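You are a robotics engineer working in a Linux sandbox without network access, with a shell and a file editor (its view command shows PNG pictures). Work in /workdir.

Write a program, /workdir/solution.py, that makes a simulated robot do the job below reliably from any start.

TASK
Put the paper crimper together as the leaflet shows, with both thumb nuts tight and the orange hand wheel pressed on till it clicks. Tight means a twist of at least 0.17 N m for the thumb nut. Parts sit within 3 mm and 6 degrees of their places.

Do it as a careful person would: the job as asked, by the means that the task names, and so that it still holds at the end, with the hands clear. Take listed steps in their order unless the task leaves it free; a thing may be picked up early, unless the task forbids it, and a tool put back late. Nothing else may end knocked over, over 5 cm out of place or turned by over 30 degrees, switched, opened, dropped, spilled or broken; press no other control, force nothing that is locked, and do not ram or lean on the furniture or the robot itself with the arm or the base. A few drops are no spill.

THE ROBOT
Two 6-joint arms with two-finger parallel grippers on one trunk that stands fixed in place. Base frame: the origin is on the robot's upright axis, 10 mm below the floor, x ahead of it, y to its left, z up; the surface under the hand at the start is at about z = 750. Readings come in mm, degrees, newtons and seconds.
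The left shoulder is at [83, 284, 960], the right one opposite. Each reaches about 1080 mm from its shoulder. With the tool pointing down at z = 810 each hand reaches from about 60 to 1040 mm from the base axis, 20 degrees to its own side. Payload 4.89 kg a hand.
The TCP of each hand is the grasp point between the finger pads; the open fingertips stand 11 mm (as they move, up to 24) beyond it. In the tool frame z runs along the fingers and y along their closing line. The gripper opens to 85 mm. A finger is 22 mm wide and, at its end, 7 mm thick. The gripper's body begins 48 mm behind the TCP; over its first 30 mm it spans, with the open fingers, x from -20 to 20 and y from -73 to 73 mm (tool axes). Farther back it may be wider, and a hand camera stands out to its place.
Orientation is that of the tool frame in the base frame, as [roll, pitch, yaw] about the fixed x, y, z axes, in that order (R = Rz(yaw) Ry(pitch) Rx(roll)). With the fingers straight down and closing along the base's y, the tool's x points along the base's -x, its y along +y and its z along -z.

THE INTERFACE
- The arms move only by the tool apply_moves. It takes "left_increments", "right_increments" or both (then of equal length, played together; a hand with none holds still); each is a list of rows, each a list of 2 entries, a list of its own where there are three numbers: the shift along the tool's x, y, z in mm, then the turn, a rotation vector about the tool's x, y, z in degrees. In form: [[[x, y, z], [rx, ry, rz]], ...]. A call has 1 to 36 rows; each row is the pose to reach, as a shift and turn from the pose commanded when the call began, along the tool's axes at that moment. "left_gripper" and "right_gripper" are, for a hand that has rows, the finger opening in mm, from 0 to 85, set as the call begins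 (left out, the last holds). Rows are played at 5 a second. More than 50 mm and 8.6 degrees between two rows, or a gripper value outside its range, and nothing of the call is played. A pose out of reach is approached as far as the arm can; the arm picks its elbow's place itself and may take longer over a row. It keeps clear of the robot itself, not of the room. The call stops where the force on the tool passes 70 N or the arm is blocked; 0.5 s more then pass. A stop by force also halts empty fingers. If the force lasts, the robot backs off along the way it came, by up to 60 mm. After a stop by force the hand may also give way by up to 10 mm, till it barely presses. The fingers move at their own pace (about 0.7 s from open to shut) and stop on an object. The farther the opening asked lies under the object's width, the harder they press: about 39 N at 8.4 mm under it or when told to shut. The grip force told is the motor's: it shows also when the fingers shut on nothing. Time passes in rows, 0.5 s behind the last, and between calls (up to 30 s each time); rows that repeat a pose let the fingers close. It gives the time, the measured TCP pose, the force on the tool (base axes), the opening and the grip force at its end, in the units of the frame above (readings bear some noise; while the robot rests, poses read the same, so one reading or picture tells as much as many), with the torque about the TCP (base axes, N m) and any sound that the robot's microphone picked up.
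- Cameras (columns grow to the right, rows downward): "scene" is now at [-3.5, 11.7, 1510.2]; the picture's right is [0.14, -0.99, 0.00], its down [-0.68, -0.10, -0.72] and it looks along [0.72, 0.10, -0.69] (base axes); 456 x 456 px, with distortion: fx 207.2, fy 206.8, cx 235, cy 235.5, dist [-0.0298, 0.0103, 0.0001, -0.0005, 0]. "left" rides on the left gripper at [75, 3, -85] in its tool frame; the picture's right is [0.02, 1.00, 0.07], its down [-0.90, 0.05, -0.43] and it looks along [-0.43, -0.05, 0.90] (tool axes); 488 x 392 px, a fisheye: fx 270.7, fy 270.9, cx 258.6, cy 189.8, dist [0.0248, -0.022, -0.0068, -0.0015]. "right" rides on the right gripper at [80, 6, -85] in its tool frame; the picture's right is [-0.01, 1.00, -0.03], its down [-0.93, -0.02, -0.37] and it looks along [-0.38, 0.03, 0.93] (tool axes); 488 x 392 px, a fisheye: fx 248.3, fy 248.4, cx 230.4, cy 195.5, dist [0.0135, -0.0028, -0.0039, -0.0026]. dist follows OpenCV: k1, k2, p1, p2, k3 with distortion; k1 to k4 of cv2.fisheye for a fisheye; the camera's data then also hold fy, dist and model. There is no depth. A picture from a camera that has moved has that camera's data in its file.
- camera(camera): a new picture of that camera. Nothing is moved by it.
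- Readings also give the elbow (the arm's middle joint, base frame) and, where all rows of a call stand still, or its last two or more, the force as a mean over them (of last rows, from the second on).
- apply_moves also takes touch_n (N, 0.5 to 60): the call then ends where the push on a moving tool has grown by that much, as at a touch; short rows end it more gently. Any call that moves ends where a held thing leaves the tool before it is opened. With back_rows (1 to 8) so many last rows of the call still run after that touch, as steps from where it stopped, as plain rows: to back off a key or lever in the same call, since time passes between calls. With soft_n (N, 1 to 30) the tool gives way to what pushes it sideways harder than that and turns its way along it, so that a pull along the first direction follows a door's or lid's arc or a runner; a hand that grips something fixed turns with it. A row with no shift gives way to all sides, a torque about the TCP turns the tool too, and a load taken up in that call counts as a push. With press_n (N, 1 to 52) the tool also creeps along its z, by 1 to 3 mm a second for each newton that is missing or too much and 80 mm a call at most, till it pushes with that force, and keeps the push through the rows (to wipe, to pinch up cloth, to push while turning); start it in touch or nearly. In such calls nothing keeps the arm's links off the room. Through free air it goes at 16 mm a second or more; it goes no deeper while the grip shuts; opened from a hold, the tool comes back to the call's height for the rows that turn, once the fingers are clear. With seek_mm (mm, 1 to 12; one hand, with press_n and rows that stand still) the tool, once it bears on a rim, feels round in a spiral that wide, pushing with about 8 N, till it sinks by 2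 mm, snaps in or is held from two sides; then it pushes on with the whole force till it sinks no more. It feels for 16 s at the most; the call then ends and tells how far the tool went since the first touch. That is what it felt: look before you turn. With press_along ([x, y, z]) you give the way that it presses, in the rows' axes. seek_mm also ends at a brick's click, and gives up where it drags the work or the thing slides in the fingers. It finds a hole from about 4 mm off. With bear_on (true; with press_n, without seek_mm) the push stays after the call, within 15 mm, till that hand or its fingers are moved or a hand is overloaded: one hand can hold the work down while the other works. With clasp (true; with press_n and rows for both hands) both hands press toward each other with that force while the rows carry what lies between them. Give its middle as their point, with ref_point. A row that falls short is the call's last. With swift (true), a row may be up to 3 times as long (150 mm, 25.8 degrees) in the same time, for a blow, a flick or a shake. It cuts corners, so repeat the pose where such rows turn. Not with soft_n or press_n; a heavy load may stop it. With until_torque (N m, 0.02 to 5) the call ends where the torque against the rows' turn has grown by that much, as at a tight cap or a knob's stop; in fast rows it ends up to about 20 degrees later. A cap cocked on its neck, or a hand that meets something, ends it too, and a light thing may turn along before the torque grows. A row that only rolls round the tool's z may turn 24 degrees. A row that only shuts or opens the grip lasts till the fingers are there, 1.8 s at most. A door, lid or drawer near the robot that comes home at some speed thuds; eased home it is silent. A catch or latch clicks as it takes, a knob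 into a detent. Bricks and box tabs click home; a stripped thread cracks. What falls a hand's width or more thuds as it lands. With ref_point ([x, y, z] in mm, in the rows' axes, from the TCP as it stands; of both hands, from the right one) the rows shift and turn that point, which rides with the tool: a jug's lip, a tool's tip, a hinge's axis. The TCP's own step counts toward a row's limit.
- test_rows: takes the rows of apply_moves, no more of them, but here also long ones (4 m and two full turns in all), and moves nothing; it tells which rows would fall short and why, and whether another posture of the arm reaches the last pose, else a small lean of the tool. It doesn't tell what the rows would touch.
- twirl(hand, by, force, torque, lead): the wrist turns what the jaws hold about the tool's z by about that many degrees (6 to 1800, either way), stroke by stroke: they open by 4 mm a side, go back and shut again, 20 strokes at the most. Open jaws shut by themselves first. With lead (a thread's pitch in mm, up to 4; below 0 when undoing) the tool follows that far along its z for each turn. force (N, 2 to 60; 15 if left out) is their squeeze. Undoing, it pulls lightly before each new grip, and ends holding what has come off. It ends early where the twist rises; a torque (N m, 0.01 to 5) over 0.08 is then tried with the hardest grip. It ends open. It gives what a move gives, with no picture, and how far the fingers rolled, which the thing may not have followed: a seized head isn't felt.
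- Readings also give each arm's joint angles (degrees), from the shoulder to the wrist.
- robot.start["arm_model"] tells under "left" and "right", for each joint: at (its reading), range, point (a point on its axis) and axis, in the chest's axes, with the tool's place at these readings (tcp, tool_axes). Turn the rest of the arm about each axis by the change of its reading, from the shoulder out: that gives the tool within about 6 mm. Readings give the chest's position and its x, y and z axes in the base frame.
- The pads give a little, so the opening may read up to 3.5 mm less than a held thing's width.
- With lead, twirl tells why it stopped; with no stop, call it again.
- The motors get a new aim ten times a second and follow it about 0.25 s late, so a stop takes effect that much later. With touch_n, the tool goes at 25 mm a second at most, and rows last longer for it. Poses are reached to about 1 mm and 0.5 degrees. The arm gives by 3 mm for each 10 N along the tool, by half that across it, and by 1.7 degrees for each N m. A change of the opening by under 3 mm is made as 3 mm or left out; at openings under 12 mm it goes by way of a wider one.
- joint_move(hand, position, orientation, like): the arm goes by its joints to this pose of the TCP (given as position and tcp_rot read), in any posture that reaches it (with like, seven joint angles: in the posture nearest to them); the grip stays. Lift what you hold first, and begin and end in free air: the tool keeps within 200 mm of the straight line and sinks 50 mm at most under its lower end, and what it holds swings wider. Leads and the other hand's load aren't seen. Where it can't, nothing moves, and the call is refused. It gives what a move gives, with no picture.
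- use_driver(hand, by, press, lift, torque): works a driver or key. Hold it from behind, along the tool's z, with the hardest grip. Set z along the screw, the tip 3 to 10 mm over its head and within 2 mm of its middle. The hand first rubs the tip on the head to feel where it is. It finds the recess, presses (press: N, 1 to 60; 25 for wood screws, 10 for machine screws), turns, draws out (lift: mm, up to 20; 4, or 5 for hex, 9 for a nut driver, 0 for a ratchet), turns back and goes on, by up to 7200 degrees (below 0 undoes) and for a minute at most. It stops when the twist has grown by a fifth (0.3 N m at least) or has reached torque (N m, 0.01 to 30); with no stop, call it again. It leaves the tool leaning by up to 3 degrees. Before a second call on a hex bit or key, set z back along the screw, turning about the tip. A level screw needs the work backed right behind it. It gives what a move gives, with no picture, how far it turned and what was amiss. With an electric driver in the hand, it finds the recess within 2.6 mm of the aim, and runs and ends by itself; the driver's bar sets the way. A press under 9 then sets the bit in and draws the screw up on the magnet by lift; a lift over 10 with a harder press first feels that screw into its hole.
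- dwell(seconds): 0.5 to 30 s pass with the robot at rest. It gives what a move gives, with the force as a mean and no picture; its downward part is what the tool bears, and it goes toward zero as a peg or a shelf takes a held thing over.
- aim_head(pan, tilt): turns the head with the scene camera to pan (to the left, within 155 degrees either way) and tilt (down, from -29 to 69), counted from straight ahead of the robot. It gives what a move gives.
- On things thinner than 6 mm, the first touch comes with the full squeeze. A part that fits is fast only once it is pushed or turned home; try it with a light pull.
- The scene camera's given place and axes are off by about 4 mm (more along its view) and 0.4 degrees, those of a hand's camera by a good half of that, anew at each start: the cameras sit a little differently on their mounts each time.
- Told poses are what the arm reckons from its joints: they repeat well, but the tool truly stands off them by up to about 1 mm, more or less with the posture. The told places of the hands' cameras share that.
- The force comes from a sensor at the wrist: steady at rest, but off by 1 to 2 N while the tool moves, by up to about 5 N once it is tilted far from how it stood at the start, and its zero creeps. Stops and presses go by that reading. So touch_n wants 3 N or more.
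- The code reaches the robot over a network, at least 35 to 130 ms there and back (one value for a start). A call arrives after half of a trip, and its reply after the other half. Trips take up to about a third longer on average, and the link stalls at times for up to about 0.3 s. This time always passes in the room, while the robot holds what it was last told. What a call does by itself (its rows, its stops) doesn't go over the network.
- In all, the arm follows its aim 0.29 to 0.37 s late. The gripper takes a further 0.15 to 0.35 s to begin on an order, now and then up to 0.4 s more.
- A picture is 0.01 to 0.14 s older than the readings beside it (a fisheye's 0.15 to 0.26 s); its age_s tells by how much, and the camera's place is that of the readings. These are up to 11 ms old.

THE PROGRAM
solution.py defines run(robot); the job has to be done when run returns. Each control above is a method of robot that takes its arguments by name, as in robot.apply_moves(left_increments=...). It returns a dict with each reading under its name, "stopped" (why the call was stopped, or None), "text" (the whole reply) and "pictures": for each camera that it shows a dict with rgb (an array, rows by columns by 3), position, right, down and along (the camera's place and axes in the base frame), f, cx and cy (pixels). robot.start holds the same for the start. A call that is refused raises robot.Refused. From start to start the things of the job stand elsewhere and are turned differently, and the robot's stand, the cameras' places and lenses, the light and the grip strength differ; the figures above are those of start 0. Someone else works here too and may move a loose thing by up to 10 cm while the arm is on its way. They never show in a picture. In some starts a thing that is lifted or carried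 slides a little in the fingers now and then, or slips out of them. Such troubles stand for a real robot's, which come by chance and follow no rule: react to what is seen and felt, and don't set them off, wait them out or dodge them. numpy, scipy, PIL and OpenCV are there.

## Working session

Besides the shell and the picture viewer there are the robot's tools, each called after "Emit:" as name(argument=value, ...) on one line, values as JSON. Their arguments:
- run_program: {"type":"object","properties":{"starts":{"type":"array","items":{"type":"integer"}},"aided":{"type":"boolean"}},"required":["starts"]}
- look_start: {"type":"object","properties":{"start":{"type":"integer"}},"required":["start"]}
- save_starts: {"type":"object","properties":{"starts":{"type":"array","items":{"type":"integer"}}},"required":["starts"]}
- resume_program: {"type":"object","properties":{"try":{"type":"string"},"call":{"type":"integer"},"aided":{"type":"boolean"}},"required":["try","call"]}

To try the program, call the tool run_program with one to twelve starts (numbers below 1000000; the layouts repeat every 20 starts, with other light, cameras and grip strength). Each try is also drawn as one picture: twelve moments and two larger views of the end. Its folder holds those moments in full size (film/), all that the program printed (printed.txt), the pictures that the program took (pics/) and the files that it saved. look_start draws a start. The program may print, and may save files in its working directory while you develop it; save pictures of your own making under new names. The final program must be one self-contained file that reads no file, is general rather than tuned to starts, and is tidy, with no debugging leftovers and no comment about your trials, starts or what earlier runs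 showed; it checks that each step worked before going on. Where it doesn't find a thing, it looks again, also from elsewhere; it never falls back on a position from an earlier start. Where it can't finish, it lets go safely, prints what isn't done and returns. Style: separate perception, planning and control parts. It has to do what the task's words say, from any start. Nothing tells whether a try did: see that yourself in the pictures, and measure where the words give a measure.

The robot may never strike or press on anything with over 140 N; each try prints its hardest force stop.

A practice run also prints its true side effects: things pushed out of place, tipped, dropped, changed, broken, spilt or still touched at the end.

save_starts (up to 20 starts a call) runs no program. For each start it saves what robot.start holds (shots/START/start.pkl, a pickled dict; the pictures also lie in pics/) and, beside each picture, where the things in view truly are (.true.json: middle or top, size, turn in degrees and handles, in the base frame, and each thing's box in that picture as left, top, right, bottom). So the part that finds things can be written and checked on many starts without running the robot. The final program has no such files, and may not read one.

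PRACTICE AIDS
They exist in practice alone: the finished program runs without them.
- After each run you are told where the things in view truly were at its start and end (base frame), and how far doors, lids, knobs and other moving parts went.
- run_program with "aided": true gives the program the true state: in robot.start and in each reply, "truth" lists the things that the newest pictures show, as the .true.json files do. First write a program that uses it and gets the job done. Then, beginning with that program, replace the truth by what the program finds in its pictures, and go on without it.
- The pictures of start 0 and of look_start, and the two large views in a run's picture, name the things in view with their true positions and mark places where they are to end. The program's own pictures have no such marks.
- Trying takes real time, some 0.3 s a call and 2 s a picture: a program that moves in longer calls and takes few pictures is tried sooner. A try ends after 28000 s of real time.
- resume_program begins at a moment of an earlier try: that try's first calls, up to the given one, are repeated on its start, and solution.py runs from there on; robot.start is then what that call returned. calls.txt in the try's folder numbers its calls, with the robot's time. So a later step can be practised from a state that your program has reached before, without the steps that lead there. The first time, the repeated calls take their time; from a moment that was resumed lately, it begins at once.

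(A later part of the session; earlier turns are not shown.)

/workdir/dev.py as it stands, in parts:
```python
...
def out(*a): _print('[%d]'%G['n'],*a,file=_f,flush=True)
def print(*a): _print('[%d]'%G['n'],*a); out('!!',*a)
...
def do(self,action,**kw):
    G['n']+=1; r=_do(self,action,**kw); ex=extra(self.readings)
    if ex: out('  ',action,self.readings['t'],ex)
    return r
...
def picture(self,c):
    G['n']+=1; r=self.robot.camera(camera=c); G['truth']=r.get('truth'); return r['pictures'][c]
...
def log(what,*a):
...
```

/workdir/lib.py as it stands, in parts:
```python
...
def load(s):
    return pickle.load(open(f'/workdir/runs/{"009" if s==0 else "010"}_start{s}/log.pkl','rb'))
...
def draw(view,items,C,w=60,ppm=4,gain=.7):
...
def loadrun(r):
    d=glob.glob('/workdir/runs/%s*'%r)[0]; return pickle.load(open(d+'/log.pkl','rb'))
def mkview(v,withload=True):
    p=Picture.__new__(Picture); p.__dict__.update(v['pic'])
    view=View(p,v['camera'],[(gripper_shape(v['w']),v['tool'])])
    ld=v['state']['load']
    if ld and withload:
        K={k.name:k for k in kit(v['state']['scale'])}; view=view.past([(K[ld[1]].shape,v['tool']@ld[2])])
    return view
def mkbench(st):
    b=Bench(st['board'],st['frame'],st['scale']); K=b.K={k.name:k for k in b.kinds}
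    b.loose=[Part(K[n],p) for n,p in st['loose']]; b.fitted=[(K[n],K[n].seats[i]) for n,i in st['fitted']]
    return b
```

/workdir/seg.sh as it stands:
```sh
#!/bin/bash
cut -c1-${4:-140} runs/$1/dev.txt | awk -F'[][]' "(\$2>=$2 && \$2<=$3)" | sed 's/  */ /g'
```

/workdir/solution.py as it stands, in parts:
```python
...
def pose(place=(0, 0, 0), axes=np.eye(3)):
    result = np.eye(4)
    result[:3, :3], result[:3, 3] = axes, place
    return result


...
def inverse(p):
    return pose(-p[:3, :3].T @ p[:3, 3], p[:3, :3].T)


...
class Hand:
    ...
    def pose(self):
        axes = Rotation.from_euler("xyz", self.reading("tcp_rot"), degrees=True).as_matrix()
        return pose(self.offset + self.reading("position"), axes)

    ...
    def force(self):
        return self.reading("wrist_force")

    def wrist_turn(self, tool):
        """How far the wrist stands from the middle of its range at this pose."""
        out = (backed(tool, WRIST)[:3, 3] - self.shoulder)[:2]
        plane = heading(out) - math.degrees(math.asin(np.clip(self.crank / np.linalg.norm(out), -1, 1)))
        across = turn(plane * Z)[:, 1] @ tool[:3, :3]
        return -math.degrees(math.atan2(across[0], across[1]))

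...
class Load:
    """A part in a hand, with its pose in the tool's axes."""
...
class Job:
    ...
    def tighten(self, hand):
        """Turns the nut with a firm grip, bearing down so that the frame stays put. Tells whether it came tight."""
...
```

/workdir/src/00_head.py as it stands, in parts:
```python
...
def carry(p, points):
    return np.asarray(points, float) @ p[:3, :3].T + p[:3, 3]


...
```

```bash
cd /workdir && cat src/40_planning.py src/50_control.py dev.py lib.py
```

```text
# ======================================================================================
# Planning: how to take a part, and where to lay it down
# ======================================================================================

DOWN = np.diag([-1.0, 1.0, -1.0])
HOVER = 55.0
RELEASE = 5.5
MOST_LEAN = 62.0
WRIST = 142.0  # behind the TCP


class Setback(Exception):
    """A step did not work out."""


class OutOfReach(Setback):
    """A hand did not get all the way."""


def pointing(yaw, tilt=0.0):
    """Tool axes: fingers down, tilted toward the camera's side, and the whole turned about the upright."""
    return turn(yaw * Z) @ turn(tilt * Y) @ DOWN


def lean_and_yaw(axes):
    """Tool axes as a turn about the upright followed by a lean (a level rotation vector)."""
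    lean = unit(np.cross(-Z, axes[:, 2])) * angle_between(-Z, axes[:, 2])
    return lean, heading((turn(-lean) @ axes @ DOWN)[:, 0])


def lean_of(tool):
    return angle_between(tool[:3, 2], -Z)


def backed(tool, distance):
    return tool @ pose(-distance * Z)


class Grip:
    """A way to hold a part: the tool's pose in the part's axes, and the width between the fingers."""

    def __init__(self, kind, pinch, flip, tilt, depth, aside):
        self.width = float(kind.size @ pinch)
        axes = pointing(heading(pinch) - 90 + flip, tilt)
        self.tool = pose(axes @ (aside, 0, depth - tip_reach(self.width)), axes)
        bite = depth + kind.shape.solids[0].hi[2]
        self.cost = abs(aside) * (0.25 if kind.long else 0.6) - 0.7 * depth + 3 * max(5 - bite, 0)


def grips(kind, pinches, flips, tilts, asides):
    deepest = 3 if kind.name in (NUT, WHEEL) else 7
    shallowest = 5 if kind.roller else 3 - kind.shape.solids[0].hi[2]
    depths = [depth for depth in (7, 5, 3, 1.5, 0, -1.5) if shallowest <= depth <= deepest]
    return [Grip(kind, *choice) for choice in itertools.product(pinches, flips, tilts, depths, asides)]


class Pick:
    """A grip on a part where it lies; for a part to be laid down again, also the tool's pose there."""

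    def __init__(self, part, twin, grip, cost):
        self.part, self.pose, self.grip, self.cost = part, part.pose @ twin, grip, cost
        self.tool = self.pose @ grip.tool
        self.opening, self.goal = None, None


class Room:
    """How much room a hand has among the things on the bench."""

    def __init__(self, bench, but=None):
        self.bench = bench
        self.points = np.vstack([carry(place, shape.skin) for shape, place in bench.bodies(but)]
                                + [carry(bench.board, rest.skin(3)) for rest in bench.board_shape.solids[1:]])

    def around(self, tool, opening):
        shape = hand_shape(round(opening))
        skin = carry(inverse(self.bench.board) @ tool, shape.skin)
        height = skin[:, 2] + BOARD_THICKNESS * self.bench.scale
        # The leaflet stands behind the board and leans back.
        before_leaflet = BOARD_HALF[1] * self.bench.scale + 10 + 0.62 * np.maximum(height, 60) - skin[:, 1]
        room = min(height.min(), before_leaflet.min(), self.bench.board_shape.solids[0].distance(skin).min())
        return room if room < 0 else min(room, shape.distance(carry(inverse(tool), self.points)).min())

    def on_the_way(self, tool, opening):
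        room = math.inf
        for distance in (0, 20, HOVER):
            room = room if room < 0 else min(room, self.around(backed(tool, distance), opening))
        return room

    def free_spots(self, side):
        """Places on the board near its middle or toward that side, the most open ones first."""
        xs, ys = -side * fenced(0, 250, 15) if side else fenced(-60, 60, 15), fenced(-125, 40, 15)
        spots = carry(self.bench.board, self.bench.scale * lattice(xs, ys, [0]).reshape(-1, 3))
        reach = np.linalg.norm(spots[:, None, :2] - self.points[None, ::3, :2], axis=-1)
        return spots[np.argsort(-(reach - 0.5 * (self.points[::3, 2] - spots[0, 2])).min(1))]


class Planner:
    def __init__(self, bench):
        self.bench = bench
        self.tried, self.reachable = [], {}

    def arm_gets_there(self, hand, tool):
        """Asks the robot, once for poses that are much alike."""
        key = (hand.arm, *np.rint(tool[:3, 3] / 30), *np.rint(tool[:3, :3] * 8).ravel())
        if key not in self.reachable:
            hover = backed(tool, HOVER)
            self.reachable[key] = hand.can_reach(moved(hover, 110 * Z), hover, moved(tool, -10 * X))
        return self.reachable[key]

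    def within_reach(self, hand, tool):
        outward = unit((tool[:3, 3] - hand.shoulder) * (1, 1, 0))
        return (lean_of(tool) < MOST_LEAN and tool[:3, 2] @ outward > -0.6 and abs(hand.wrist_turn(tool)) < 160
                and backed(tool, WRIST + 100)[0, 3] > 150)

    def for_seat(self, hand, part, seat):
        """The best pick with which the hand can also bring the part into its seat, if there is one."""
        kind, room = part.kind, Room(self.bench, part)
        flips, tilts = ([0], [-25]) if kind.name == WHEEL else ([0, 180], [0])
        asides = (0, -8, 8, -16, 16, -24, 24) if kind.long else (0,)
        picks = []
        for grip in grips(kind, kind.pinches[:1], flips, tilts, asides):
            tool = self.bench.frame @ seat @ grip.tool
            spare = room.on_the_way(tool, grip.width + RELEASE)
            if spare > 0.3 and abs(hand.wrist_turn(tool)) < 160:
                cost = grip.cost + 1.2 * max(3.5 - spare, 0) + abs(hand.wrist_turn(tool)) / 50
                picks += [Pick(part, twin, grip, cost) for twin in kind.twins]
        return self._best(hand, room, picks, lambda pick: True)

    def for_laying(self, hand, part, side):
        """The best pick with which to lay the part on a free spot, nearer to its right way up, if there is one."""
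        kind, room = part.kind, Room(self.bench, part)
        asides = (0, -12, 12, -24, 24) if kind.long else (0, -4, 4, -8, 8)
        upright = max((part.pose @ twin)[2, 2] for twin in kind.twins)
        for face in kind.faces:
            if face[2, 2] < min(upright + 0.3, 0.9):
                continue
            choice = [grip for grip in grips(kind, kind.pinches, (0, 180), range(0, 360, 15), asides)
                      if lean_of(pose(axes=face) @ grip.tool) < MOST_LEAN]
            picks = [Pick(part, twin, grip, grip.cost + lean_of(pose(axes=face) @ grip.tool) / 10)
                     for grip in choice for twin in kind.twins]
            goal = functools.lru_cache(None)(lambda grip: self.laying(hand, room, kind, face, grip.tool, grip.width, side))
            pick = self._best(hand, room, picks, lambda pick: goal(pick.grip) is not None)
            if pick is not None:
                pick.goal = goal(pick.grip)
                return pick
        return None

    def laying(self, hand, room, kind, face, hold, width, side):
        """A tool pose that sets a part, held so, on this face on a free spot, if there is one."""
        for spot in room.free_spots(side)[:12:3]:
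            lying = pose(self.bench.resting(kind.shape, face, spot[None])[0], self.bench.board[:3, :3] @ face)
            places = [moved(lying, vector=yaw * Z) for yaw in range(0, 360, 30)]
            for place in sorted(places, key=lambda p: abs(hand.wrist_turn(p @ hold))):
                if (self.within_reach(hand, place @ hold) and room.on_the_way(place @ hold, width + RELEASE) > 1.0
                        and kind.shape.distance(carry(inverse(place), room.points)).min() > 6
                        and self.bench.past_edge(carry(place, kind.shape.skin)).max() < 0
                        and self.arm_gets_there(hand, place @ hold)):
                    return place @ hold
        return None

    def _best(self, hand, room, picks, acceptable):
        picks = [pick for pick in picks if pick.tool[2, 2] < -0.4 and self.within_reach(hand, pick.tool)]
        for pick in picks:
            pick.cost += lean_of(pick.tool) / 8 + abs(hand.wrist_turn(pick.tool)) / 100
            pick.cost += 2 * (np.trace(hand.pose[:3, :3].T @ pick.tool[:3, :3]) < 2.97)
            pick.cost += 4 * sum(max(gap(pick.tool, tool)) < 6 for tool in self.tried)
        best, least = None, math.inf
        for pick in sorted(picks, key=lambda pick: pick.cost):
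            if pick.cost >= least:
                break
            for slack in (14, 9, 5):
                opening = min(pick.grip.width + slack, 85)
                spare = min(room.around(pick.tool, pick.grip.width), room.on_the_way(pick.tool, opening))
                cost = pick.cost + 1.2 * max(3 - spare, 0) + (14 - slack) / 5
                if spare > 0.7 and cost < least and self.arm_gets_there(hand, pick.tool) and acceptable(pick):
                    best, least, pick.opening = pick, cost, opening
        return best


# ======================================================================================
# Control: one hand's moves and senses
# ======================================================================================

WIDE_OPEN = 85.0
GIVE = np.array([0.15, 0.15, 0.3])  # mm that an arm yields per newton along its tool's axes


class Link:
    """The robot, with its latest readings and all that it has heard."""

    def __init__(self, robot):
        self.robot, self.readings, self.sounds = robot, robot.start, []

    def do(self, action, **arguments):
        """Tells whether the robot stopped before the action's end."""
        try:
            self.readings = getattr(self.robot, action)(**arguments)
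        except self.robot.Refused as refusal:
            raise Setback(f"the robot refused: {refusal}") from refusal
        if self.readings.get("heard"):
            self.sounds.append(str(self.readings["heard"]))
        return bool(self.readings["stopped"])

    def picture(self, camera):
        return self.robot.camera(camera=camera)["pictures"][camera]


class Hand:
    def __init__(self, link, arm):
        self.link, self.arm = link, arm
        self.name, self.side = (("left", 1), ("right", -1))[arm]
        start = link.robot.start
        model = start["arm_model"][self.name]
        self.shoulder = np.add(model["point"][0], start["chest position"])
        self.crank = np.subtract(model["point"][6], model["point"][0]) @ model["axis"][1]  # wrist beside the arm's plane
        self.offset, self.mount_error = np.zeros(3), np.eye(4)
        self.mount = inverse(self.pose) @ told_camera(start["pictures"][self.name])
        self.way_out = None  # where to go first when the hand is next called away

    def reading(self, name):
        return np.array(self.link.readings[f"{self.name}_{name}"], float)

    @property
    def pose(self):
        axes = Rotation.from_euler("xyz", self.reading("tcp_rot"), degrees=True).as_matrix()
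        return pose(self.offset + self.reading("position"), axes)

    @property
    def opening(self):
        return float(np.clip(self.reading("grip_width"), 0, WIDE_OPEN))

    @property
    def force(self):
        return self.reading("wrist_force")

    def wrist_turn(self, tool):
        """How far the wrist stands from the middle of its range at this pose."""
        out = (backed(tool, WRIST)[:3, 3] - self.shoulder)[:2]
        plane = heading(out) - math.degrees(math.asin(np.clip(self.crank / np.linalg.norm(out), -1, 1)))
        across = turn(plane * Z)[:, 1] @ tool[:3, :3]
        return -math.degrees(math.atan2(across[0], across[1]))

    def way(self, start, goal, step, angle_step=7):
        """Poses along a straight line, the wrist turning by way of the middle of its range."""
        (lean0, yaw0), (lean1, yaw1) = lean_and_yaw(start[:3, :3]), lean_and_yaw(goal[:3, :3])
        swing = self.wrist_turn(goal) - self.wrist_turn(start)
        swing += wrap(yaw1 - yaw0 - swing)
        angle = math.hypot(swing, np.linalg.norm(lean1 - lean0))
        count = max(1, math.ceil(gap(start, goal)[0] / step), math.ceil(angle / angle_step))
        return [pose(start[:3, 3] + t * (goal[:3, 3] - start[:3, 3]),
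                     turn(lean0 + t * (lean1 - lean0)) @ pointing(yaw0 + t * swing))
                for t in np.arange(1, count + 1) / count]

    def rows(self, poses):
        back = inverse(self.pose)
        return [[(back @ p)[:3, 3].tolist(), turn_vector((back @ p)[:3, :3]).tolist()] for p in poses]

    def can_reach(self, *goals):
        """Whether the arm could go from here through these poses."""
        poses = [self.pose]
        for goal in goals:
            poses += self.way(poses[-1], goal, 200, 40)
        reply = self.link.robot.test_rows(**{self.name + "_increments": self.rows(poses[1:])})
        log('reach', goals[-1], reply["text"])
        return "short" not in reply["text"]

    def play(self, poses, opening=None, **options):
        """Goes through the poses. Tells whether the robot stopped on the way."""
        for first in range(0, len(poses), 30):
            batch = poses[first:first + 30]
            arguments = {self.name + "_increments": self.rows(self.way(self.pose, batch[0], 48)[:-1] + batch)}
            if opening is not None:
                arguments[self.name + "_gripper"] = float(np.clip(opening, 0, WIDE_OPEN))
            if self.link.do("apply_moves", **arguments, **options):
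                return True
        return False

    def go(self, *goals, step=40.0, rest=1, opening=None):
        """Moves through free air, by straight lines from goal to goal."""
        poses = [self.pose]
        for goal in goals:
            poses += self.way(poses[-1], goal, step) + [goal]
        stopped = self.play(poses[1:] + [goals[-1]] * (rest - 1), opening)
        distance, angle = gap(self.pose, goals[-1])
        if stopped:
            raise Setback(f"the {self.name} hand was stopped: {self.link.readings['stopped']}")
        if distance > 8 or angle > 4:
            raise OutOfReach(f"the {self.name} hand fell short by {distance:.0f} mm and {angle:.0f} degrees")

    def settle(self, goal):
        """Moves a short way, and makes up for what the arm falls short by."""
        for _ in range(3):
            distance, angle = gap(self.pose, goal)
            if distance < 0.2 and angle < 0.15:
                break
            self.go(goal, step=10, rest=2)

    def feel(self, shift, force, step=2.0):
        """Moves until the push grows by that force. Tells whether it did."""
        goal = moved(self.pose, shift)
        return self.play(self.way(self.pose, goal, step) + [goal], touch_n=force)

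    def seek(self, way):
        """Bears on lightly and feels round in a small spiral till what is held sinks in."""
        self.play([self.pose] * 2, press_n=8, seek_mm=3, press_along=(way @ self.pose[:3, :3]).tolist())

    def wiggle(self, way, across):
        """Bears on lightly and moves a little to and fro."""
        shifts = 1.8 * np.sin(fenced(0, 2 * np.pi, 0.3))
        self.play([moved(self.pose, shift * across) for shift in [*shifts, 0, 0]],
                  press_n=7, press_along=(way @ self.pose[:3, :3]).tolist())

    def grip(self, opening):
        self.play([self.pose], opening)
        self.rest()

    def rest(self):
        self.link.do("dwell", seconds=0.5)

    def aiming(self, target, distance, axes):
        """The tool pose with these axes whose camera looks at the target from that far."""
        return pose(target - axes @ carry(self.mount, distance * Z), axes)

    def look(self):
        data = self.link.picture(self.name)
        camera = moved(told_camera(data) @ self.mount_error, self.offset)
        return View(Picture(data), camera, [(gripper_shape(self.opening), self.pose)])


import pickle,time,traceback
np.set_printoptions(precision=1,suppress=True,linewidth=200)
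_f=open('dev.txt','w'); _print=print; G=dict(n=0,views=[],t=0)
def out(*a): _print('[%d]'%G['n'],*a,file=_f,flush=True)
def print(*a): _print('[%d]'%G['n'],*a); out('!!',*a)
def extra(o): return [l for l in o['text'].split('\n') if not l.startswith(('left_','right_','chest','head pan','t:')) and 'joints allow' not in l and 'changed by as much' not in l]
_do=Link.do
def do(self,action,**kw):
    G['n']+=1; r=_do(self,action,**kw); ex=extra(self.readings)
    if ex: out('  ',action,self.readings['t'],ex)
    return r
Link.do=do
_pic=Link.picture
def picture(self,c):
    G['n']+=1; r=self.robot.camera(camera=c); G['truth']=r.get('truth'); return r['pictures'][c]
Link.picture=picture
_look=Hand.look
def look(self):
    v=_look(self); j=G['job']; b=j.bench
    G['views'].append(dict(n=G['n'],arm=self.arm,pic={q:getattr(v.picture,q) for q in('rgb','focal','centre','dist','fisheye')},camera=v.camera,tool=self.pose,w=self.opening,state=state(j),truth=G['truth'],joints=self.reading('joint angles'))); return v
Hand.look=look
def state(j):
    b=j.bench
    return dict(board=b.board,frame=b.frame,scale=b.scale,loose=[(p.kind.name,p.pose) for p in b.loose],fitted=[(k.name,[s is x for x in k.seats].index(True)) for k,s in b.fitted],load=j.load and (j.load.hand.arm,j.load.kind.name,j.load.held,j.load.width),hands=[{q:getattr(h,q) for q in('arm','name','side','shoulder','crank','offset','mount_error','mount')} for h in j.hands])
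def dpose(a,b): return '%s %s'%(b[:3,3]-a[:3,3],turn_vector(b[:3,:3]@a[:3,:3].T))
def log(what,*a):
    if what=='check':
        p,f,n=a
        if min(f.support,n.support)<.58 or gap(f.pose,p.pose)[0]>2: out('  check',p.kind.name,p.place,'sup %.2f %.2f'%(f.support,n.support),dpose(p.pose,f.pose))
    elif what=='seek':
        k,seed,th,f=a
        if f.support>.45: out('  seek',k.name,f.pose[:3,3],int(th),'sup %.2f tilt %.0f'%(f.support,angle_between(f.pose[:3,2],Z)))
    elif what=='frame': b,f=a; out('  frame',carry(inverse(b.frame),f.pose[:3,3])[:2],'%.1f sup %.2f'%(turn_vector(f.pose[:3,:3]@b.frame[:3,:3].T)[2],f.support))
    elif what=='seated': out('  seated',a[0].name,'sup %.2f'%a[1].support,dpose(a[3],inverse(a[2])@a[1].pose))
    elif what=='held': out('  held',a[0].kind.name,dpose(a[0].held,a[1].pose),'sup %.2f w %.1f'%(a[1].support,a[0].hand.opening))
    elif what=='cal': out('cal',a[1].frame[:3,3],'%.4f'%a[1].scale,a[1].mounts.ravel(),a[1].offsets[0],carry(inverse(a[1].frame),a[0].bench.board[:3,3]))
    elif what=='take': j,h,p=a; out('TAKE',p.part.kind.name,h.name,p.part.place,'lean %.0f'%lean_of(p.tool),'hold',inverse(p.grip.tool)[:3,3],'open %.0f w %.1f/%.1f'%(p.opening,h.opening,p.grip.width),'err',carry(inverse(p.tool),h.pose[:3,3]),'LAY' if p.goal is not None else '')
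    elif what=='insert': out('  insert',a[0].load.kind.name,a[1],'short %.1f'%a[2],a[0].load.hand.force)
    elif what=='reach':
        G['n']+=1
        if 'short' in a[1]: out('  unreachable',a[0][:3,3],backed(a[0],242)[:3,3],a[1][28:90])
    elif what=='bed':
        if a[3]>2.2: out('  bed',a[0].name,dpose(a[1],a[2]),'%.1f'%a[3])
    elif what=='press': out('  press',a[0].right.force@a[0].bench.frame[:3,:3],a[0].left.force@a[0].bench.frame[:3,:3])
    else: out('  ',what,*['%.2f'%x if isinstance(x,float) else x for x in a])
_att=Job.attempt
def attempt(self,kind):
    G.setdefault('states',{})[G['n']]=state(self); out('ATTEMPT',kind.name,'t',self.link.readings['t'],'cpu %.0f'%time.process_time()); return _att(self,kind)
Job.attempt=attempt
_init=Job.__init__
def restore(self,st,link):
    self.link=link; self.hands=[]
    for d in st['hands']:
        h=Hand.__new__(Hand); h.__dict__.update(d); h.link=link; h.way_out=None; self.hands.append(h)
    self.left,self.right=self.hands
    b=self.bench=Bench(st['board'],st['frame'],st['scale']); K={k.name:k for k in b.kinds}
    b.loose=[Part(K[n],p) for n,p in st['loose']]; b.fitted=[(K[n],K[n].seats[i]) for n,i in st['fitted']]
    self.planner=Planner(b); self.load=None
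    self.take_stock=lambda: None
def init(self,robot):
    G['job']=self
    if 'resume' in G:
        Hand.__init__=lambda *a: None
        _init(self,robot); restore(self,G['resume'],self.link)
    else: _init(self,robot)
Job.__init__=init
_run=run
def run(robot):
    try: _run(robot)
    finally: pickle.dump(dict(views=G['views'],states=G.get('states')),open('log.pkl','wb'))
import glob,pickle,time,sys
for f in sorted(glob.glob('/workdir/src/*.py')): exec(compile(open(f).read(),f,'exec'))
from cam import grid, Cam
np.set_printoptions(precision=2,suppress=True,linewidth=170)
STARTS=[0,1,2,3,5,6,7,8,9,11,14,16,19]
def load(s):
    return pickle.load(open(f'/workdir/runs/{"009" if s==0 else "010"}_start{s}/log.pkl','rb'))
def rawview(v): return View(Picture(v['data']),told_camera(v['data']),[(gripper_shape(v['w']),v['tool'])])
def truthk(D): return [t for t in D['truth'] if 'board' in t['name']][0]['size'][0]/660
def getcal(s):
    c=pickle.load(open(f'/workdir/cal/{s}.pkl','rb')); cal=Calibration(c['frame'],c['scale']); cal.mounts,cal.offsets=c['mounts'],c['offsets']; return cal
def draw(view,items,C,w=60,ppm=4,gain=.7):
    z=unit(C-view.eye); x=-view.camera[:3,0]; x=unit(x-z*(x@z)); y=np.cross(z,x); d=np.linalg.norm(C-view.eye)
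    w,h=(w,w) if np.isscalar(w) else w
    u,v=np.meshgrid((np.arange(int(w*ppm))-w*ppm/2)/ppm,(np.arange(int(h*ppm))-h*ppm/2)/ppm)
    im=sample(view.picture.rgb,view.project(C+u[...,None]*x+v[...,None]*y),cv2.INTER_CUBIC); im=(255*(im/255.)**gain).astype(np.uint8)
    for it,col in zip(items,[(255,0,0),(0,255,0),(255,255,0)]*9):
        q=Outline(view,*it).points-view.eye; q=q/(q@z)[:,None]*d
        for a,b in zip(q@x*ppm+w*ppm/2,q@y*ppm+h*ppm/2):
            a,b=int(round(a)),int(round(b))
            if 0<=a<im.shape[1] and 0<=b<im.shape[0]: im[b,a]=col
    return im
def truthpose_err(part,T,k):
    c=carry(part.pose,(part.kind.shape.lo+part.kind.shape.hi)/2)
    t=min([t for t in T if t['name'] not in('leaflet','blue project board')],key=lambda t:np.linalg.norm(c-t['centre']))
    return t,np.linalg.norm(c-t['centre'])
def log(*a): pass
def loadrun(r):
    d=glob.glob('/workdir/runs/%s*'%r)[0]; return pickle.load(open(d+'/log.pkl','rb'))
def mkview(v,withload=True):
    p=Picture.__new__(Picture); p.__dict__.update(v['pic'])
    view=View(p,v['camera'],[(gripper_shape(v['w']),v['tool'])])
    ld=v['state']['load']
    if ld and withload:
        K={k.name:k for k in kit(v['state']['scale'])}; view=view.past([(K[ld[1]].shape,v['tool']@ld[2])])
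    return view
def mkbench(st):
    b=Bench(st['board'],st['frame'],st['scale']); K=b.K={k.name:k for k in b.kinds}
    b.loose=[Part(K[n],p) for n,p in st['loose']]; b.fitted=[(K[n],K[n].seats[i]) for n,i in st['fitted']]
    return b
```

```bash
cd /workdir && cat > t46.py <<'E'
from lib import *
D=loadrun(sys.argv[1]); names=sys.argv[2:]
v=D['views'][40]
print([ (t['name'],list(t.keys())) for t in v['truth']][:4])
last={}
for v in D['views']:
    if not v['truth']: continue
    T={t['name']:t for t in v['truth']}
    fr=[t for n,t in T.items() if 'frame' in n]
    if not fr: continue
    fr=fr[0]
    for n,t in T.items():
        if any(q in n for q in names):
            F=v['state']['frame']
            d=(np.array(t['centre'])-fr['centre'])@F[:3,:3]
            if n not in last or np.abs(d-last[n]).max()>0.5:
                if np.linalg.norm(d)<100: print(v['n'],n,d,t.get('turn'),t.get('yaw'),'frame',fr['centre'],fr.get('turn'),fr.get('yaw'), v['state']['load'] and v['state']['load'][1])
                last[n]=d
E
python t46.py 026_start7 plate; python t46.py 026_start9 plate
```

```text
[('brass bearing', ['name', 'centre', 'size', 'yaw', 'tilt', 'foot_top_z']), ('brass bearing', ['name', 'centre', 'size', 'yaw', 'tilt', 'foot_top_z']), ('white bearing', ['name', 'centre', 'size', 'yaw', 'tilt', 'foot_top_z']), ('white bearing', ['name', 'centre', 'size', 'yaw', 'tilt', 'foot_top_z'])]
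68 feed plate [ -0.49 -32.01  21.  ] None -91.0 frame [520.0, -26.0, 799.0] None -91.0 feed plate
78 feed plate [ -0.47 -33.01   2.  ] None -91.0 frame [520.0, -26.0, 799.0] None -91.0 None
296 feed plate [ -0.59 -32.01   2.  ] None -92.0 frame [520.0, -23.0, 799.0] None -92.0 None
301 feed plate [  0.04 -32.02   2.  ] None -92.0 frame [520.0, -23.0, 799.0] None -92.0 None
445 feed plate [ -7.03   0.75 -20.  ] None -110.0 frame [531.0, -25.0, 799.0] None -106.0 None
450 feed plate [ -7.01  -0.95 -20.  ] None -110.0 frame [531.0, -25.0, 799.0] None -106.0 None
520 feed plate [ -6.32   0.28 -20.  ] None -112.0 frame [532.0, -24.0, 799.0] None -108.0 None
576 feed plate [ -7.28  -0.27 -20.  ] None -112.0 frame [533.0, -22.0, 799.0] None -108.0 None
[('brass bearing', ['name', 'centre', 'size', 'yaw', 'tilt', 'foot_top_z']), ('brass bearing', ['name', 'centre', 'size', 'yaw', 'tilt', 'foot_top_z']), ('white bearing', ['name', 'centre', 'size', 'yaw', 'tilt', 'foot_top_z']), ('white bearing', ['name', 'centre', 'size', 'yaw', 'tilt', 'foot_top_z'])]
68 feed plate [ -0.63 -30.99  22.  ] None 91.0 frame [561.0, 16.0, 805.0] None -89.0 feed plate
78 feed plate [ -0.63 -30.99   2.  ] None 91.0 frame [561.0, 16.0, 805.0] None -89.0 None
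171 feed plate [ -0.75 -31.99   2.  ] None 91.0 frame [561.0, 16.0, 805.0] None -89.0 None
570 feed plate [ -0.03  -2.   -19.  ] None 91.0 frame [562.0, 19.0, 805.0] None -89.0 None
591 feed plate [  0.99  -1.01 -20.  ] None 90.0 frame [562.0, 19.0, 805.0] None -89.0 hand wheel
620 feed plate [  1.01   0.99 -20.  ] None 90.0 frame [562.0, 19.0, 805.0] None -89.0 None
```

```bash
cd /workdir && ./seg.sh 026_start7 370 460 200; echo; ./seg.sh 026_start9 480 575 200
```

```text
[371] TAKE thumb nut right [ 407.4 -326.4 757.2] lean 0 hold [ 0. 0. 20.7] open 38 w 24.1/24.4 err [ 0.1 -0.6 1. ] 
[372] held thumb nut [-0.1 0.2 0. ] [ 0. -0. 0.] sup 0.86 w 24.1
[375] held thumb nut [0.1 0.2 0. ] [-0. 0. 0.] sup 0.81 w 24.1
[375] stands 0.75 0.77
[377] held thumb nut [0. 0.1 0. ] [-0. 0.1 0. ] sup 0.82 w 24.1
[384] insert thumb nut (0, 0) short 11.1 [-0.9 0. 3. ]
[385] apply_moves 670.5 ['the right tool went since the first touch: [-4.3, 1.3, -5.0]']
[385] insert thumb nut seek short 5.9 [-2.1 -9.1 9.6]
[391] twirl 748.2 ['fingers rolled: 1120.0', 'strokes: 7']
[392] twirl 811.8 ['fingers rolled: 900.0', 'strokes: 6']
[393] twirl 838.0 ['fingers rolled: 129.0', 'strokes: 3', 'stopped: the twist at the wrist rose to the torque asked for']
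[418] flats [23.4, 24.5, 24.5, 24.1, 23.1] 0.85
[439] twist [0.16, 0.08, 0.25, 0.19, 0.15, 0.16, 0.18, 0.39, 0.25, 0.26, 0.44, 0.27, 0.25, 0.43, 0.47] 23.10 9.10
[447] frame [ 5.1 10. ] -13.8 sup 0.81
[447] seated thumb nut sup 0.86 [ 0. -0.2 0. ] [0. 0.1 0. ]
[447] ATTEMPT thumb nut t 918.5 cpu 39
[456] lies 0.94 0.17 0.02
[458] TAKE thumb nut right [ 610.7 -129.9 757.2] lean 0 hold [ 0. 0. 20.7] open 38 w 24.1/24.4 err [ 0.1 0.6 -0.1] 
[459] held thumb nut [-0.3 0.1 0. ] [ 0. -0. 0.] sup 0.90 w 24.1

[483] frame [ 2.4 -0.5] -0.1 sup 0.62
[483] seated thumb nut sup 0.82 [-0.3 -2.1 -0. ] [0.2 0.1 0. ]
[483] ATTEMPT thumb nut t 1003.6 cpu 66
[492] lies 0.89 0.24 0.08
[494] TAKE thumb nut right [476.7 -19.2 763.8] lean 0 hold [ 0. 0. 20.7] open 38 w 24.4/24.1 err [-0. -0.5 0.2] 
[495] held thumb nut [-0.4 0.4 0. ] [ 0. 0.1 -0. ] sup 0.85 w 24.4
[498] held thumb nut [-0.2 0.1 0. ] [ 0. 0. -0.] sup 0.82 w 24.4
[498] stands 0.31 0.79
[503] frame [-0.2 -2.5] -0.2 sup 0.72
[506] held thumb nut [0.2 0.1 0. ] [ 0. 0. -0.] sup 0.83 w 24.4
[508] held thumb nut [-0.1 -0.1 0. ] [ 0. 0.1 -0. ] sup 0.83 w 24.4
[513] insert thumb nut (0, 0) short 6.5 [-0.1 3.8 1.9]
[519] twirl 1130.5 ['fingers rolled: 1110.0', 'strokes: 7']
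[520] twirl 1196.8 ['fingers rolled: 900.0', 'strokes: 6']
[521] twirl 1244.6 ['fingers rolled: 381.0', 'strokes: 5', 'stopped: the twist at the wrist rose to the torque asked for']
[546] flats [22.8, 23.2, 24.0, 24.4, 24.0] 0.08
[564] twist [0.15, 0.33, 0.11, 0.42, 0.32, 0.47, 0.27, 0.28, 0.3, 0.28, 0.62, 0.64] 22.80 10.30
[572] frame [-5.2 3. ] -0.4 sup 0.79
[572] seated thumb nut sup 0.94 [-0.1 -0.1 -0.3] [-0.4 -0.2 0. ]
[572] ATTEMPT hand wheel t 1324.7 cpu 69
```

```bash
cd /workdir && ls runs/026_start7 runs/026_start7/film && cat > t47.py <<'E'
from lib import *
D=loadrun(sys.argv[1]); a,b=map(int,sys.argv[2:4])
ims=[]
for v in D['views']:
    if a<=v['n']<=b:
        print(v['n'],[(t['name'],t['centre'],t['size'],t['yaw'],t['tilt']) for t in v['truth'] if 'plate' in t['name'] or 'frame' in t['name']])
        B=mkbench(v['state'])
        ims.append(draw(mkview(v),[],carry(B.frame,(0,-20,40)),w=(190,150),ppm=3))
ims=ims[-4:]
cv2.imwrite('o.png',np.vstack([np.hstack(ims[:2]),np.hstack(ims[2:])])[...,::-1])
E
python t47.py 026_start7 350 447
```

```text
runs/026_start7:
calls.txt
dev.txt
film
film.png
log.pkl
pics
printed.txt
solution.py

runs/026_start7/film:
00_0s.png
01_41s.png
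02_79s.png
03_133s.png
04_184s.png
05_256s.png
06_398s.png
07_561s.png
08_812s.png
09_949s.png
10_1141s.png
11_1292s.png
358 [('feed plate', [488.0, -22.0, 801.0], [71.0, 34.0, 11.0], -92.0, 0), ('crimper frame', [520.0, -23.0, 799.0], [148.0, 107.0, 98.0], -92.0, 0)]
360 [('feed plate', [488.0, -22.0, 801.0], [71.0, 34.0, 11.0], -92.0, 0), ('crimper frame', [520.0, -23.0, 799.0], [148.0, 107.0, 98.0], -92.0, 0)]
363 [('feed plate', [488.0, -22.0, 801.0], [71.0, 34.0, 11.0], -92.0, 0), ('crimper frame', [520.0, -23.0, 799.0], [148.0, 107.0, 98.0], -92.0, 0)]
365 [('feed plate', [488.0, -22.0, 801.0], [71.0, 34.0, 11.0], -92.0, 0), ('crimper frame', [520.0, -23.0, 799.0], [148.0, 107.0, 98.0], -92.0, 0)]
369 [('feed plate', [488.0, -22.0, 801.0], [71.0, 34.0, 11.0], -92.0, 0), ('crimper frame', [520.0, -23.0, 799.0], [148.0, 107.0, 98.0], -92.0, 0)]
372 [('feed plate', [488.0, -22.0, 801.0], [71.0, 34.0, 11.0], -92.0, 0), ('crimper frame', [520.0, -23.0, 799.0], [148.0, 107.0, 98.0], -92.0, 0)]
375 [('feed plate', [488.0, -22.0, 801.0], [71.0, 34.0, 11.0], -92.0, 0), ('crimper frame', [520.0, -23.0, 799.0], [148.0, 107.0, 98.0], -92.0, 0)]
377 [('feed plate', [488.0, -22.0, 801.0], [71.0, 34.0, 11.0], -92.0, 0), ('crimper frame', [520.0, -23.0, 799.0], [148.0, 107.0, 98.0], -92.0, 0)]
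445 [('feed plate', [532.0, -18.0, 779.0], [71.0, 34.0, 11.0], -110.0, 90), ('crimper frame', [531.0, -25.0, 799.0], [148.0, 107.0, 98.0], -106.0, 0)]
447 [('feed plate', [532.0, -18.0, 779.0], [71.0, 34.0, 11.0], -110.0, 90), ('crimper frame', [531.0, -25.0, 799.0], [148.0, 107.0, 98.0], -106.0, 0)]
```

View /workdir/o.png

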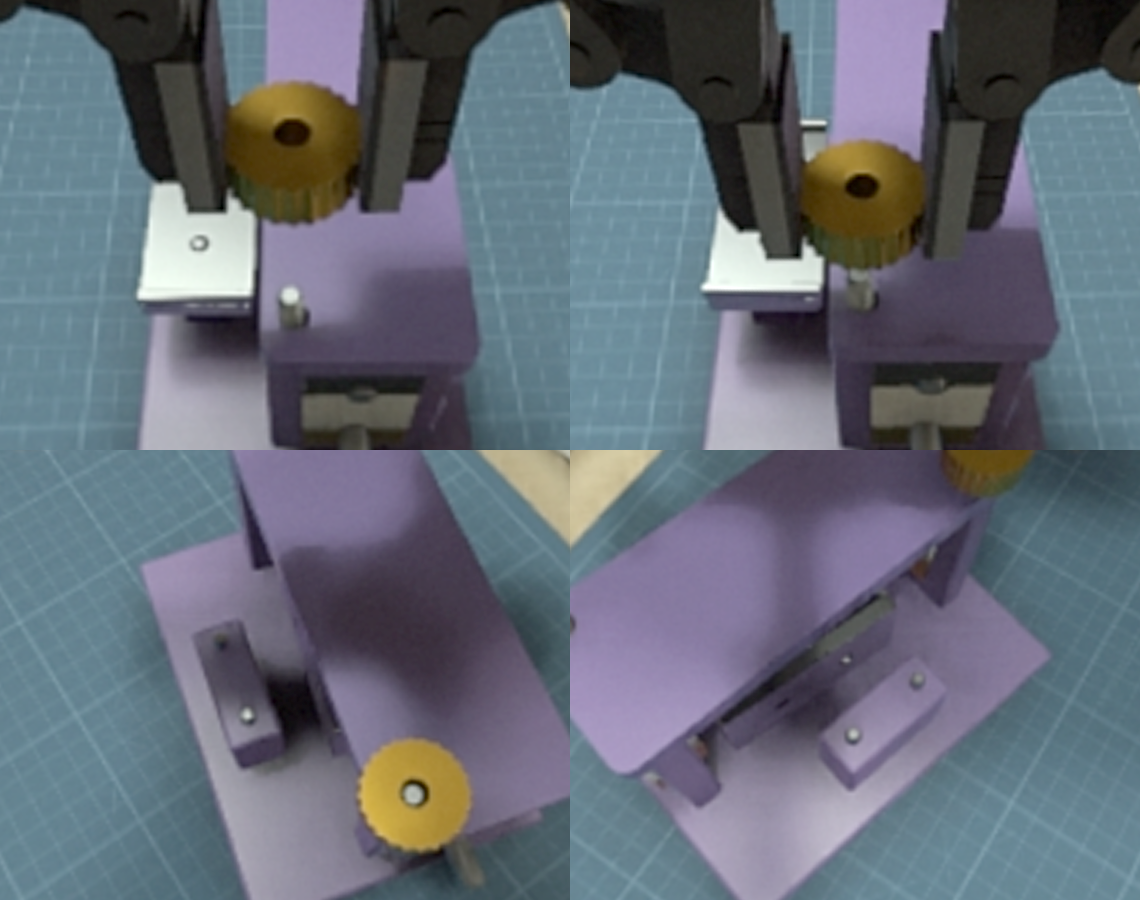

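```bash
cd /workdir && sed -n 383,445p runs/026_start7/calls.txt | cut -c1-260; cat xl.py | head -60
```

```text
383 652.2 s apply_moves
384 653.3 s apply_moves
385 670.5 s apply_moves
386 672.6 s apply_moves
387 673.7 s dwell
388 675.1 s apply_moves
389 676.4 s apply_moves
390 677.7 s apply_moves
391 748.2 s twirl
392 811.8 s twirl
393 838.0 s twirl
394 843.8 s apply_moves
395 845.1 s apply_moves
396 846.2 s dwell
397 847.5 s apply_moves
398 848.6 s dwell
399 850.2 s apply_moves
400 852.1 s apply_moves
401 853.2 s dwell
402 854.5 s apply_moves
403 855.6 s dwell
404 857.2 s apply_moves
405 858.5 s apply_moves
406 859.6 s dwell
407 860.9 s apply_moves
408 862.0 s dwell
409 863.6 s apply_moves
410 865.1 s apply_moves
411 866.2 s dwell
412 867.5 s apply_moves
413 868.7 s dwell
414 870.2 s apply_moves
415 871.7 s apply_moves
416 872.8 s dwell
417 874.1 s apply_moves
418 875.3 s dwell
419 876.6 s apply_moves
420 877.9 s apply_moves
421 879.2 s apply_moves
422 880.8 s apply_moves
423 881.9 s dwell
424 883.4 s apply_moves
425 884.7 s apply_moves
426 886.0 s apply_moves
427 887.6 s apply_moves
428 888.9 s apply_moves
429 890.2 s apply_moves
430 891.6 s apply_moves
431 892.9 s apply_moves
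432 894.2 s apply_moves
433 895.6 s apply_moves
434 896.9 s apply_moves
435 898.2 s apply_moves
436 899.6 s apply_moves
437 901.0 s apply_moves
438 902.5 s apply_moves
439 903.8 s apply_moves
440 905.0 s apply_moves
441 906.3 s apply_moves
442 907.4 s dwell
443 911.5 s apply_moves
444 913.9 s apply_moves
445 914.0 s camera


import pickle
np.set_printoptions(precision=2,suppress=True,linewidth=160)
SH={'brass bearing':bearing_shape(14,[1]),'white bearing':bearing_shape(24,[1,-1]),'black bearing':bearing_shape(16,[-1]),'long roller':roller_shape(LONG_END),'short roller':roller_shape(SHORT_END),'crimper bridge':bridge_shape(),'feed plate':plate_shape(),'hand wheel':wheel_shape(),'thumb nut':nut_shape()}
class Counted:
    def __init__(s,robot,start,n): s.r=robot; s.start=start; s.n=n; s.Refused=robot.Refused
    def __getattr__(s,name):
        def f(**kw):
            s.n+=1; return getattr(s.r,name)(**kw)
        return f
class E:
    def __init__(e,robot,s,n=0,F=None):
        e.r=Counted(robot,pickle.load(open(f'/workdir/shots/{s}/start.pkl','rb')),n)
        c=pickle.load(open(f'/workdir/cal/{s}.pkl','rb')); e.F=c['frame'] if F is None else F; e.k=c['scale']; e.fs=frame_shape().scaled(e.k)
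        e.hands=[Hand(e.r,0),Hand(e.r,1)]; e.log=[]
        for h in e.hands:
            h.reply=robot.start; h.offset=c['offsets'][h.arm]; h.mount_error=pose(c['mounts'][h.arm,:3],turn(c['mounts'][h.arm,3:]))
        e.parts=pickle.load(open(f'/workdir/cal/parts{s}.pkl','rb'))
    def park(e,h): h.go(pose(e.F[:3,3]+(-100,h.side*320,290),DOWN),opening=85)
    def part(e,name,i=0): return SH[name].scaled(e.k),[p for n,p in e.parts if n==name][i]
    def look(e,h,tag,**kw):
        v=h.look(); e.log.append(dict(tag=tag,pic=v.picture.__dict__.copy(),camera=v.camera,tool=h.pose,w=h.opening,F=e.F,**kw)); pickle.dump(e.log,open('log.pkl','wb')); return v
    def pick(e,h,sh,P,T,op):
        G=P@T
        if abs(h.wrist_turn(G))>150: print('WRIST',h.wrist_turn(G))
        h.go(moved(h.pose,Z*max(0,e.F[2,3]+170-h.pose[2,3])),moved(G,Z*(e.F[2,3]+170-G[2,3])),G@pose((0,0,-25)),opening=op,rest=2)
        h.play(h.way(h.pose,G,4)+[G],touch_n=6); d=h.pose[:3,3]-G[:3,3]
        h.grip(0); H=inverse(T)@inverse(P)@P; H[[0,2],3]=(inverse(h.pose)@P)[[0,2],3]
        print('pick err',d,'w',h.opening,h.force)
        h.go(moved(h.pose,Z*(e.F[2,3]+170-G[2,3])),step=30)
        return H
    def relook(e,h,sh,H,tag):
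        v=e.look(h,tag,H=H)
        H2=refine(sh,[v.relative_to(h.pose)],H,[1.5,.5,.3,.3,1,.5],(3,2,2,1.5))
        F2=refine(e.fs,[v.past([(sh,h.pose@H2)])],e.F,[3,3,.01,.01,.01,2],(4,3,2,2,1.5))
        print(tag,'held d',H2[:3,3]-H[:3,3],turn_vector(H2[:3,:3]@H[:3,:3].T),'sup %.2f'%edge_support(sh,[v.relative_to(h.pose)],H2),'frame d',carry(inverse(e.F),F2[:3,3]),turn_vector(F2[:3,:3]@e.F[:3,:3].T)[2].round(2))
        e.F=F2
        return H2
    def rep(e,h,H,goal,tag):
        Q=inverse(e.F@goal)@h.pose@H
        print('  ',tag,'n',e.r.n,'rel',goal[:3,:3]@Q[:3,3],turn_vector(Q[:3,:3]),'F',h.force@e.F[:3,:3],'M',np.array(h.reply[h.name+'_moment'])@e.F[:3,:3],'w',h.opening)
    def place(e,h,sh,H,goal,above,tag,off=(0,0,0)):
        at=lambda z:e.F@moved(goal,Z*z+off)@inverse(H)
        h.go(moved(at(0),Z*(e.F[2,3]+170-at(0)[2,3])),at(above+12),rest=3,step=30)
        H=e.relook(h,sh,H,tag)
        h.settle(at(above+2)); e.rep(h,H,goal,'above')
        h.play(h.way(h.pose,at(-3),2),touch_n=4); h.rest(); e.rep(h,H,goal,'down')
        return H
    def release(e,h,extra=6):
        h.grip(h.opening+extra); h.go(moved(h.pose,Z*(e.F[2,3]+170-h.pose[2,3])),step=25)
    def truth(e,h,name):
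        o=e.r.camera(camera=h.name)
        f=[t for t in o['truth'] if t['name']=='crimper frame']
        print('   truth',[(carry(inverse(e.F),t['centre'])/e.k,t['yaw'],t['tilt']) for t in o['truth'] if t['name']==name],[(t['centre'],t['yaw']) for t in f],'n',e.r.n)
def top(yaw,tipz,w,tilt=0): return pose((0,0,tipz),pointing(yaw,tilt))@pose((0,0,-tip_reach(w)))
def near(h,P,T):
    return min([P,P@spin(180*Z)],key=lambda p:abs(h.wrist_turn(p@T)))
```

View /workdir/runs/026_start7/film/08_812s.png

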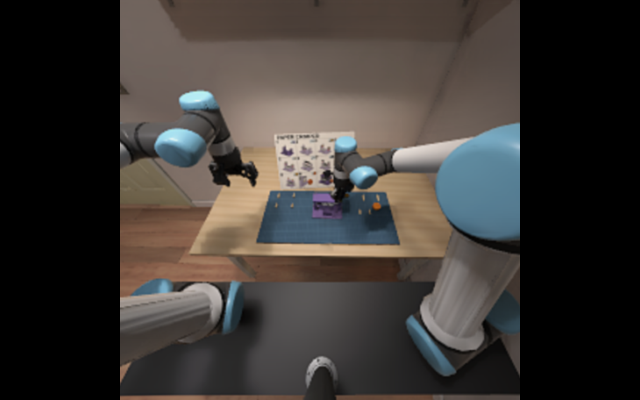

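```bash
cd /workdir && python -c "
import cv2,glob,numpy as np
rows=[]
for s in (7,9):
    fs=sorted(glob.glob('runs/026_start%d/film/*'%s))[6:12]; print(fs)
    rows.append(np.hstack([cv2.resize(cv2.imread(f)[175:235,290:350],None,fx=4,fy=4,interpolation=cv2.INTER_CUBIC) for f in fs]))
cv2.imwrite('o.png',np.vstack(rows))"
```

```text
['runs/026_start7/film/06_398s.png', 'runs/026_start7/film/07_561s.png', 'runs/026_start7/film/08_812s.png', 'runs/026_start7/film/09_949s.png', 'runs/026_start7/film/10_1141s.png', 'runs/026_start7/film/11_1292s.png']
['runs/026_start9/film/06_433s.png', 'runs/026_start9/film/07_600s.png', 'runs/026_start9/film/08_814s.png', 'runs/026_start9/film/09_1033s.png', 'runs/026_start9/film/10_1260s.png', 'runs/026_start9/film/11_1425s.png']
```

View /workdir/o.png

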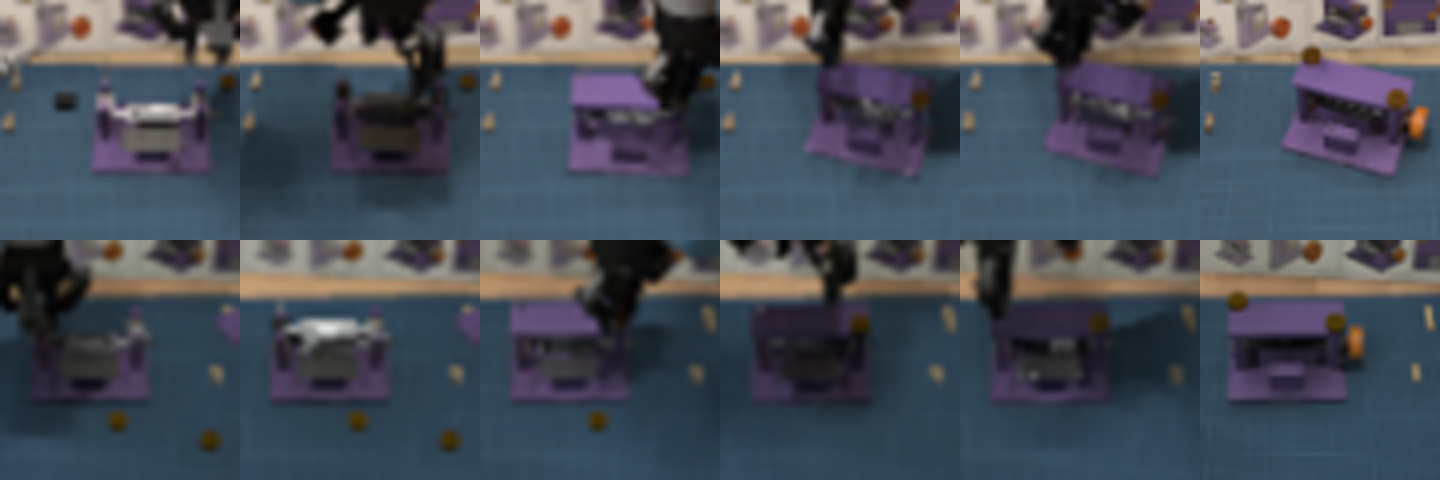

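```bash
cd /workdir && cat > mkx.py <<'E'
#!/usr/bin/env python
"""mkx.py experiment.py run call [run call ...]: build solution.py with an experiment that starts from the view state nearest before call"""
import sys,glob,pickle,base64
src=''.join(open(f).read() for f in sorted(glob.glob('src/*.py')))+open('dev.py').read()
sts=[]
for r,n in zip(sys.argv[2::2],map(int,sys.argv[3::2])):
    d=glob.glob('runs/%s*'%r)[0]
    D=pickle.load(open(d+'/log.pkl','rb'))
    t=float([l for l in open(d+'/calls.txt') if l.split()[0]==str(n)][0].split()[1])
    sts.append((t,n,r,D['states'][n] if n in D['states'] else [v for v in D['views'] if v['n']<=n][-1]['state']))
src+='''
STS=pickle.loads(__import__("base64").b64decode(%r))
def begin(robot):
    t,n,r,st=min(STS,key=lambda s:abs(s[0]-robot.start['t'])); G['resume']=st; G['n']=n; G['run']=r
    j=Job(robot)
    if st['load']:
        a,name,held,w=st['load']; j.load=Load(j.hands[a],[k for k in j.bench.kinds if k.name==name][0],held); j.load.width=w
    return j
def truth(j,*names,tag=''):
    j.link.picture('scene'); T=G['truth']; F=j.bench.frame
    out(tag,*[(t['name'][-5:],carry(inverse(F),t['centre']),t['yaw'],t['tilt']) for t in T if any(q in t['name'] for q in names) and np.linalg.norm(carry(inverse(F),t['centre']))<130])
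'''%base64.b64encode(pickle.dumps(sts))+open(sys.argv[1]).read()+'''
def run(robot):
    try: experiment(begin(robot))
    finally: pickle.dump(dict(views=G['views'],states=G.get('states')),open('log.pkl','wb'))
'''
open('solution.py','w').write(src); compile(src,'s','exec')
E
cat > x1.py <<'E'
def experiment(j):
    h=j.right; F=j.bench.frame
    def rep(tag):
        out(tag,'tcp',carry(inverse(F),h.pose[:3,3]),'w',h.opening,'F',h.force@F[:3,:3],'wrist %.0f'%h.wrist_turn(h.pose), 'truth' in j.link.readings)
        truth(j,'plate','frame','nut')
    rep('start')
    if '7' in G['run'][-1]:
        for i in range(13):
            j.link.do('twirl',hand='right',by=160,lead=0.8,torque=0.06); rep('tw%d'%i)
    else:
        _play=Hand.play
        def play(self,*a,**k):
            r=_play(self,*a,**k); rep('play'); return r
        Hand.play=play
        j.tighten(h)
E
python mkx.py x1.py 026_start7 390 026_start9 521
```

```text
(no output)
```

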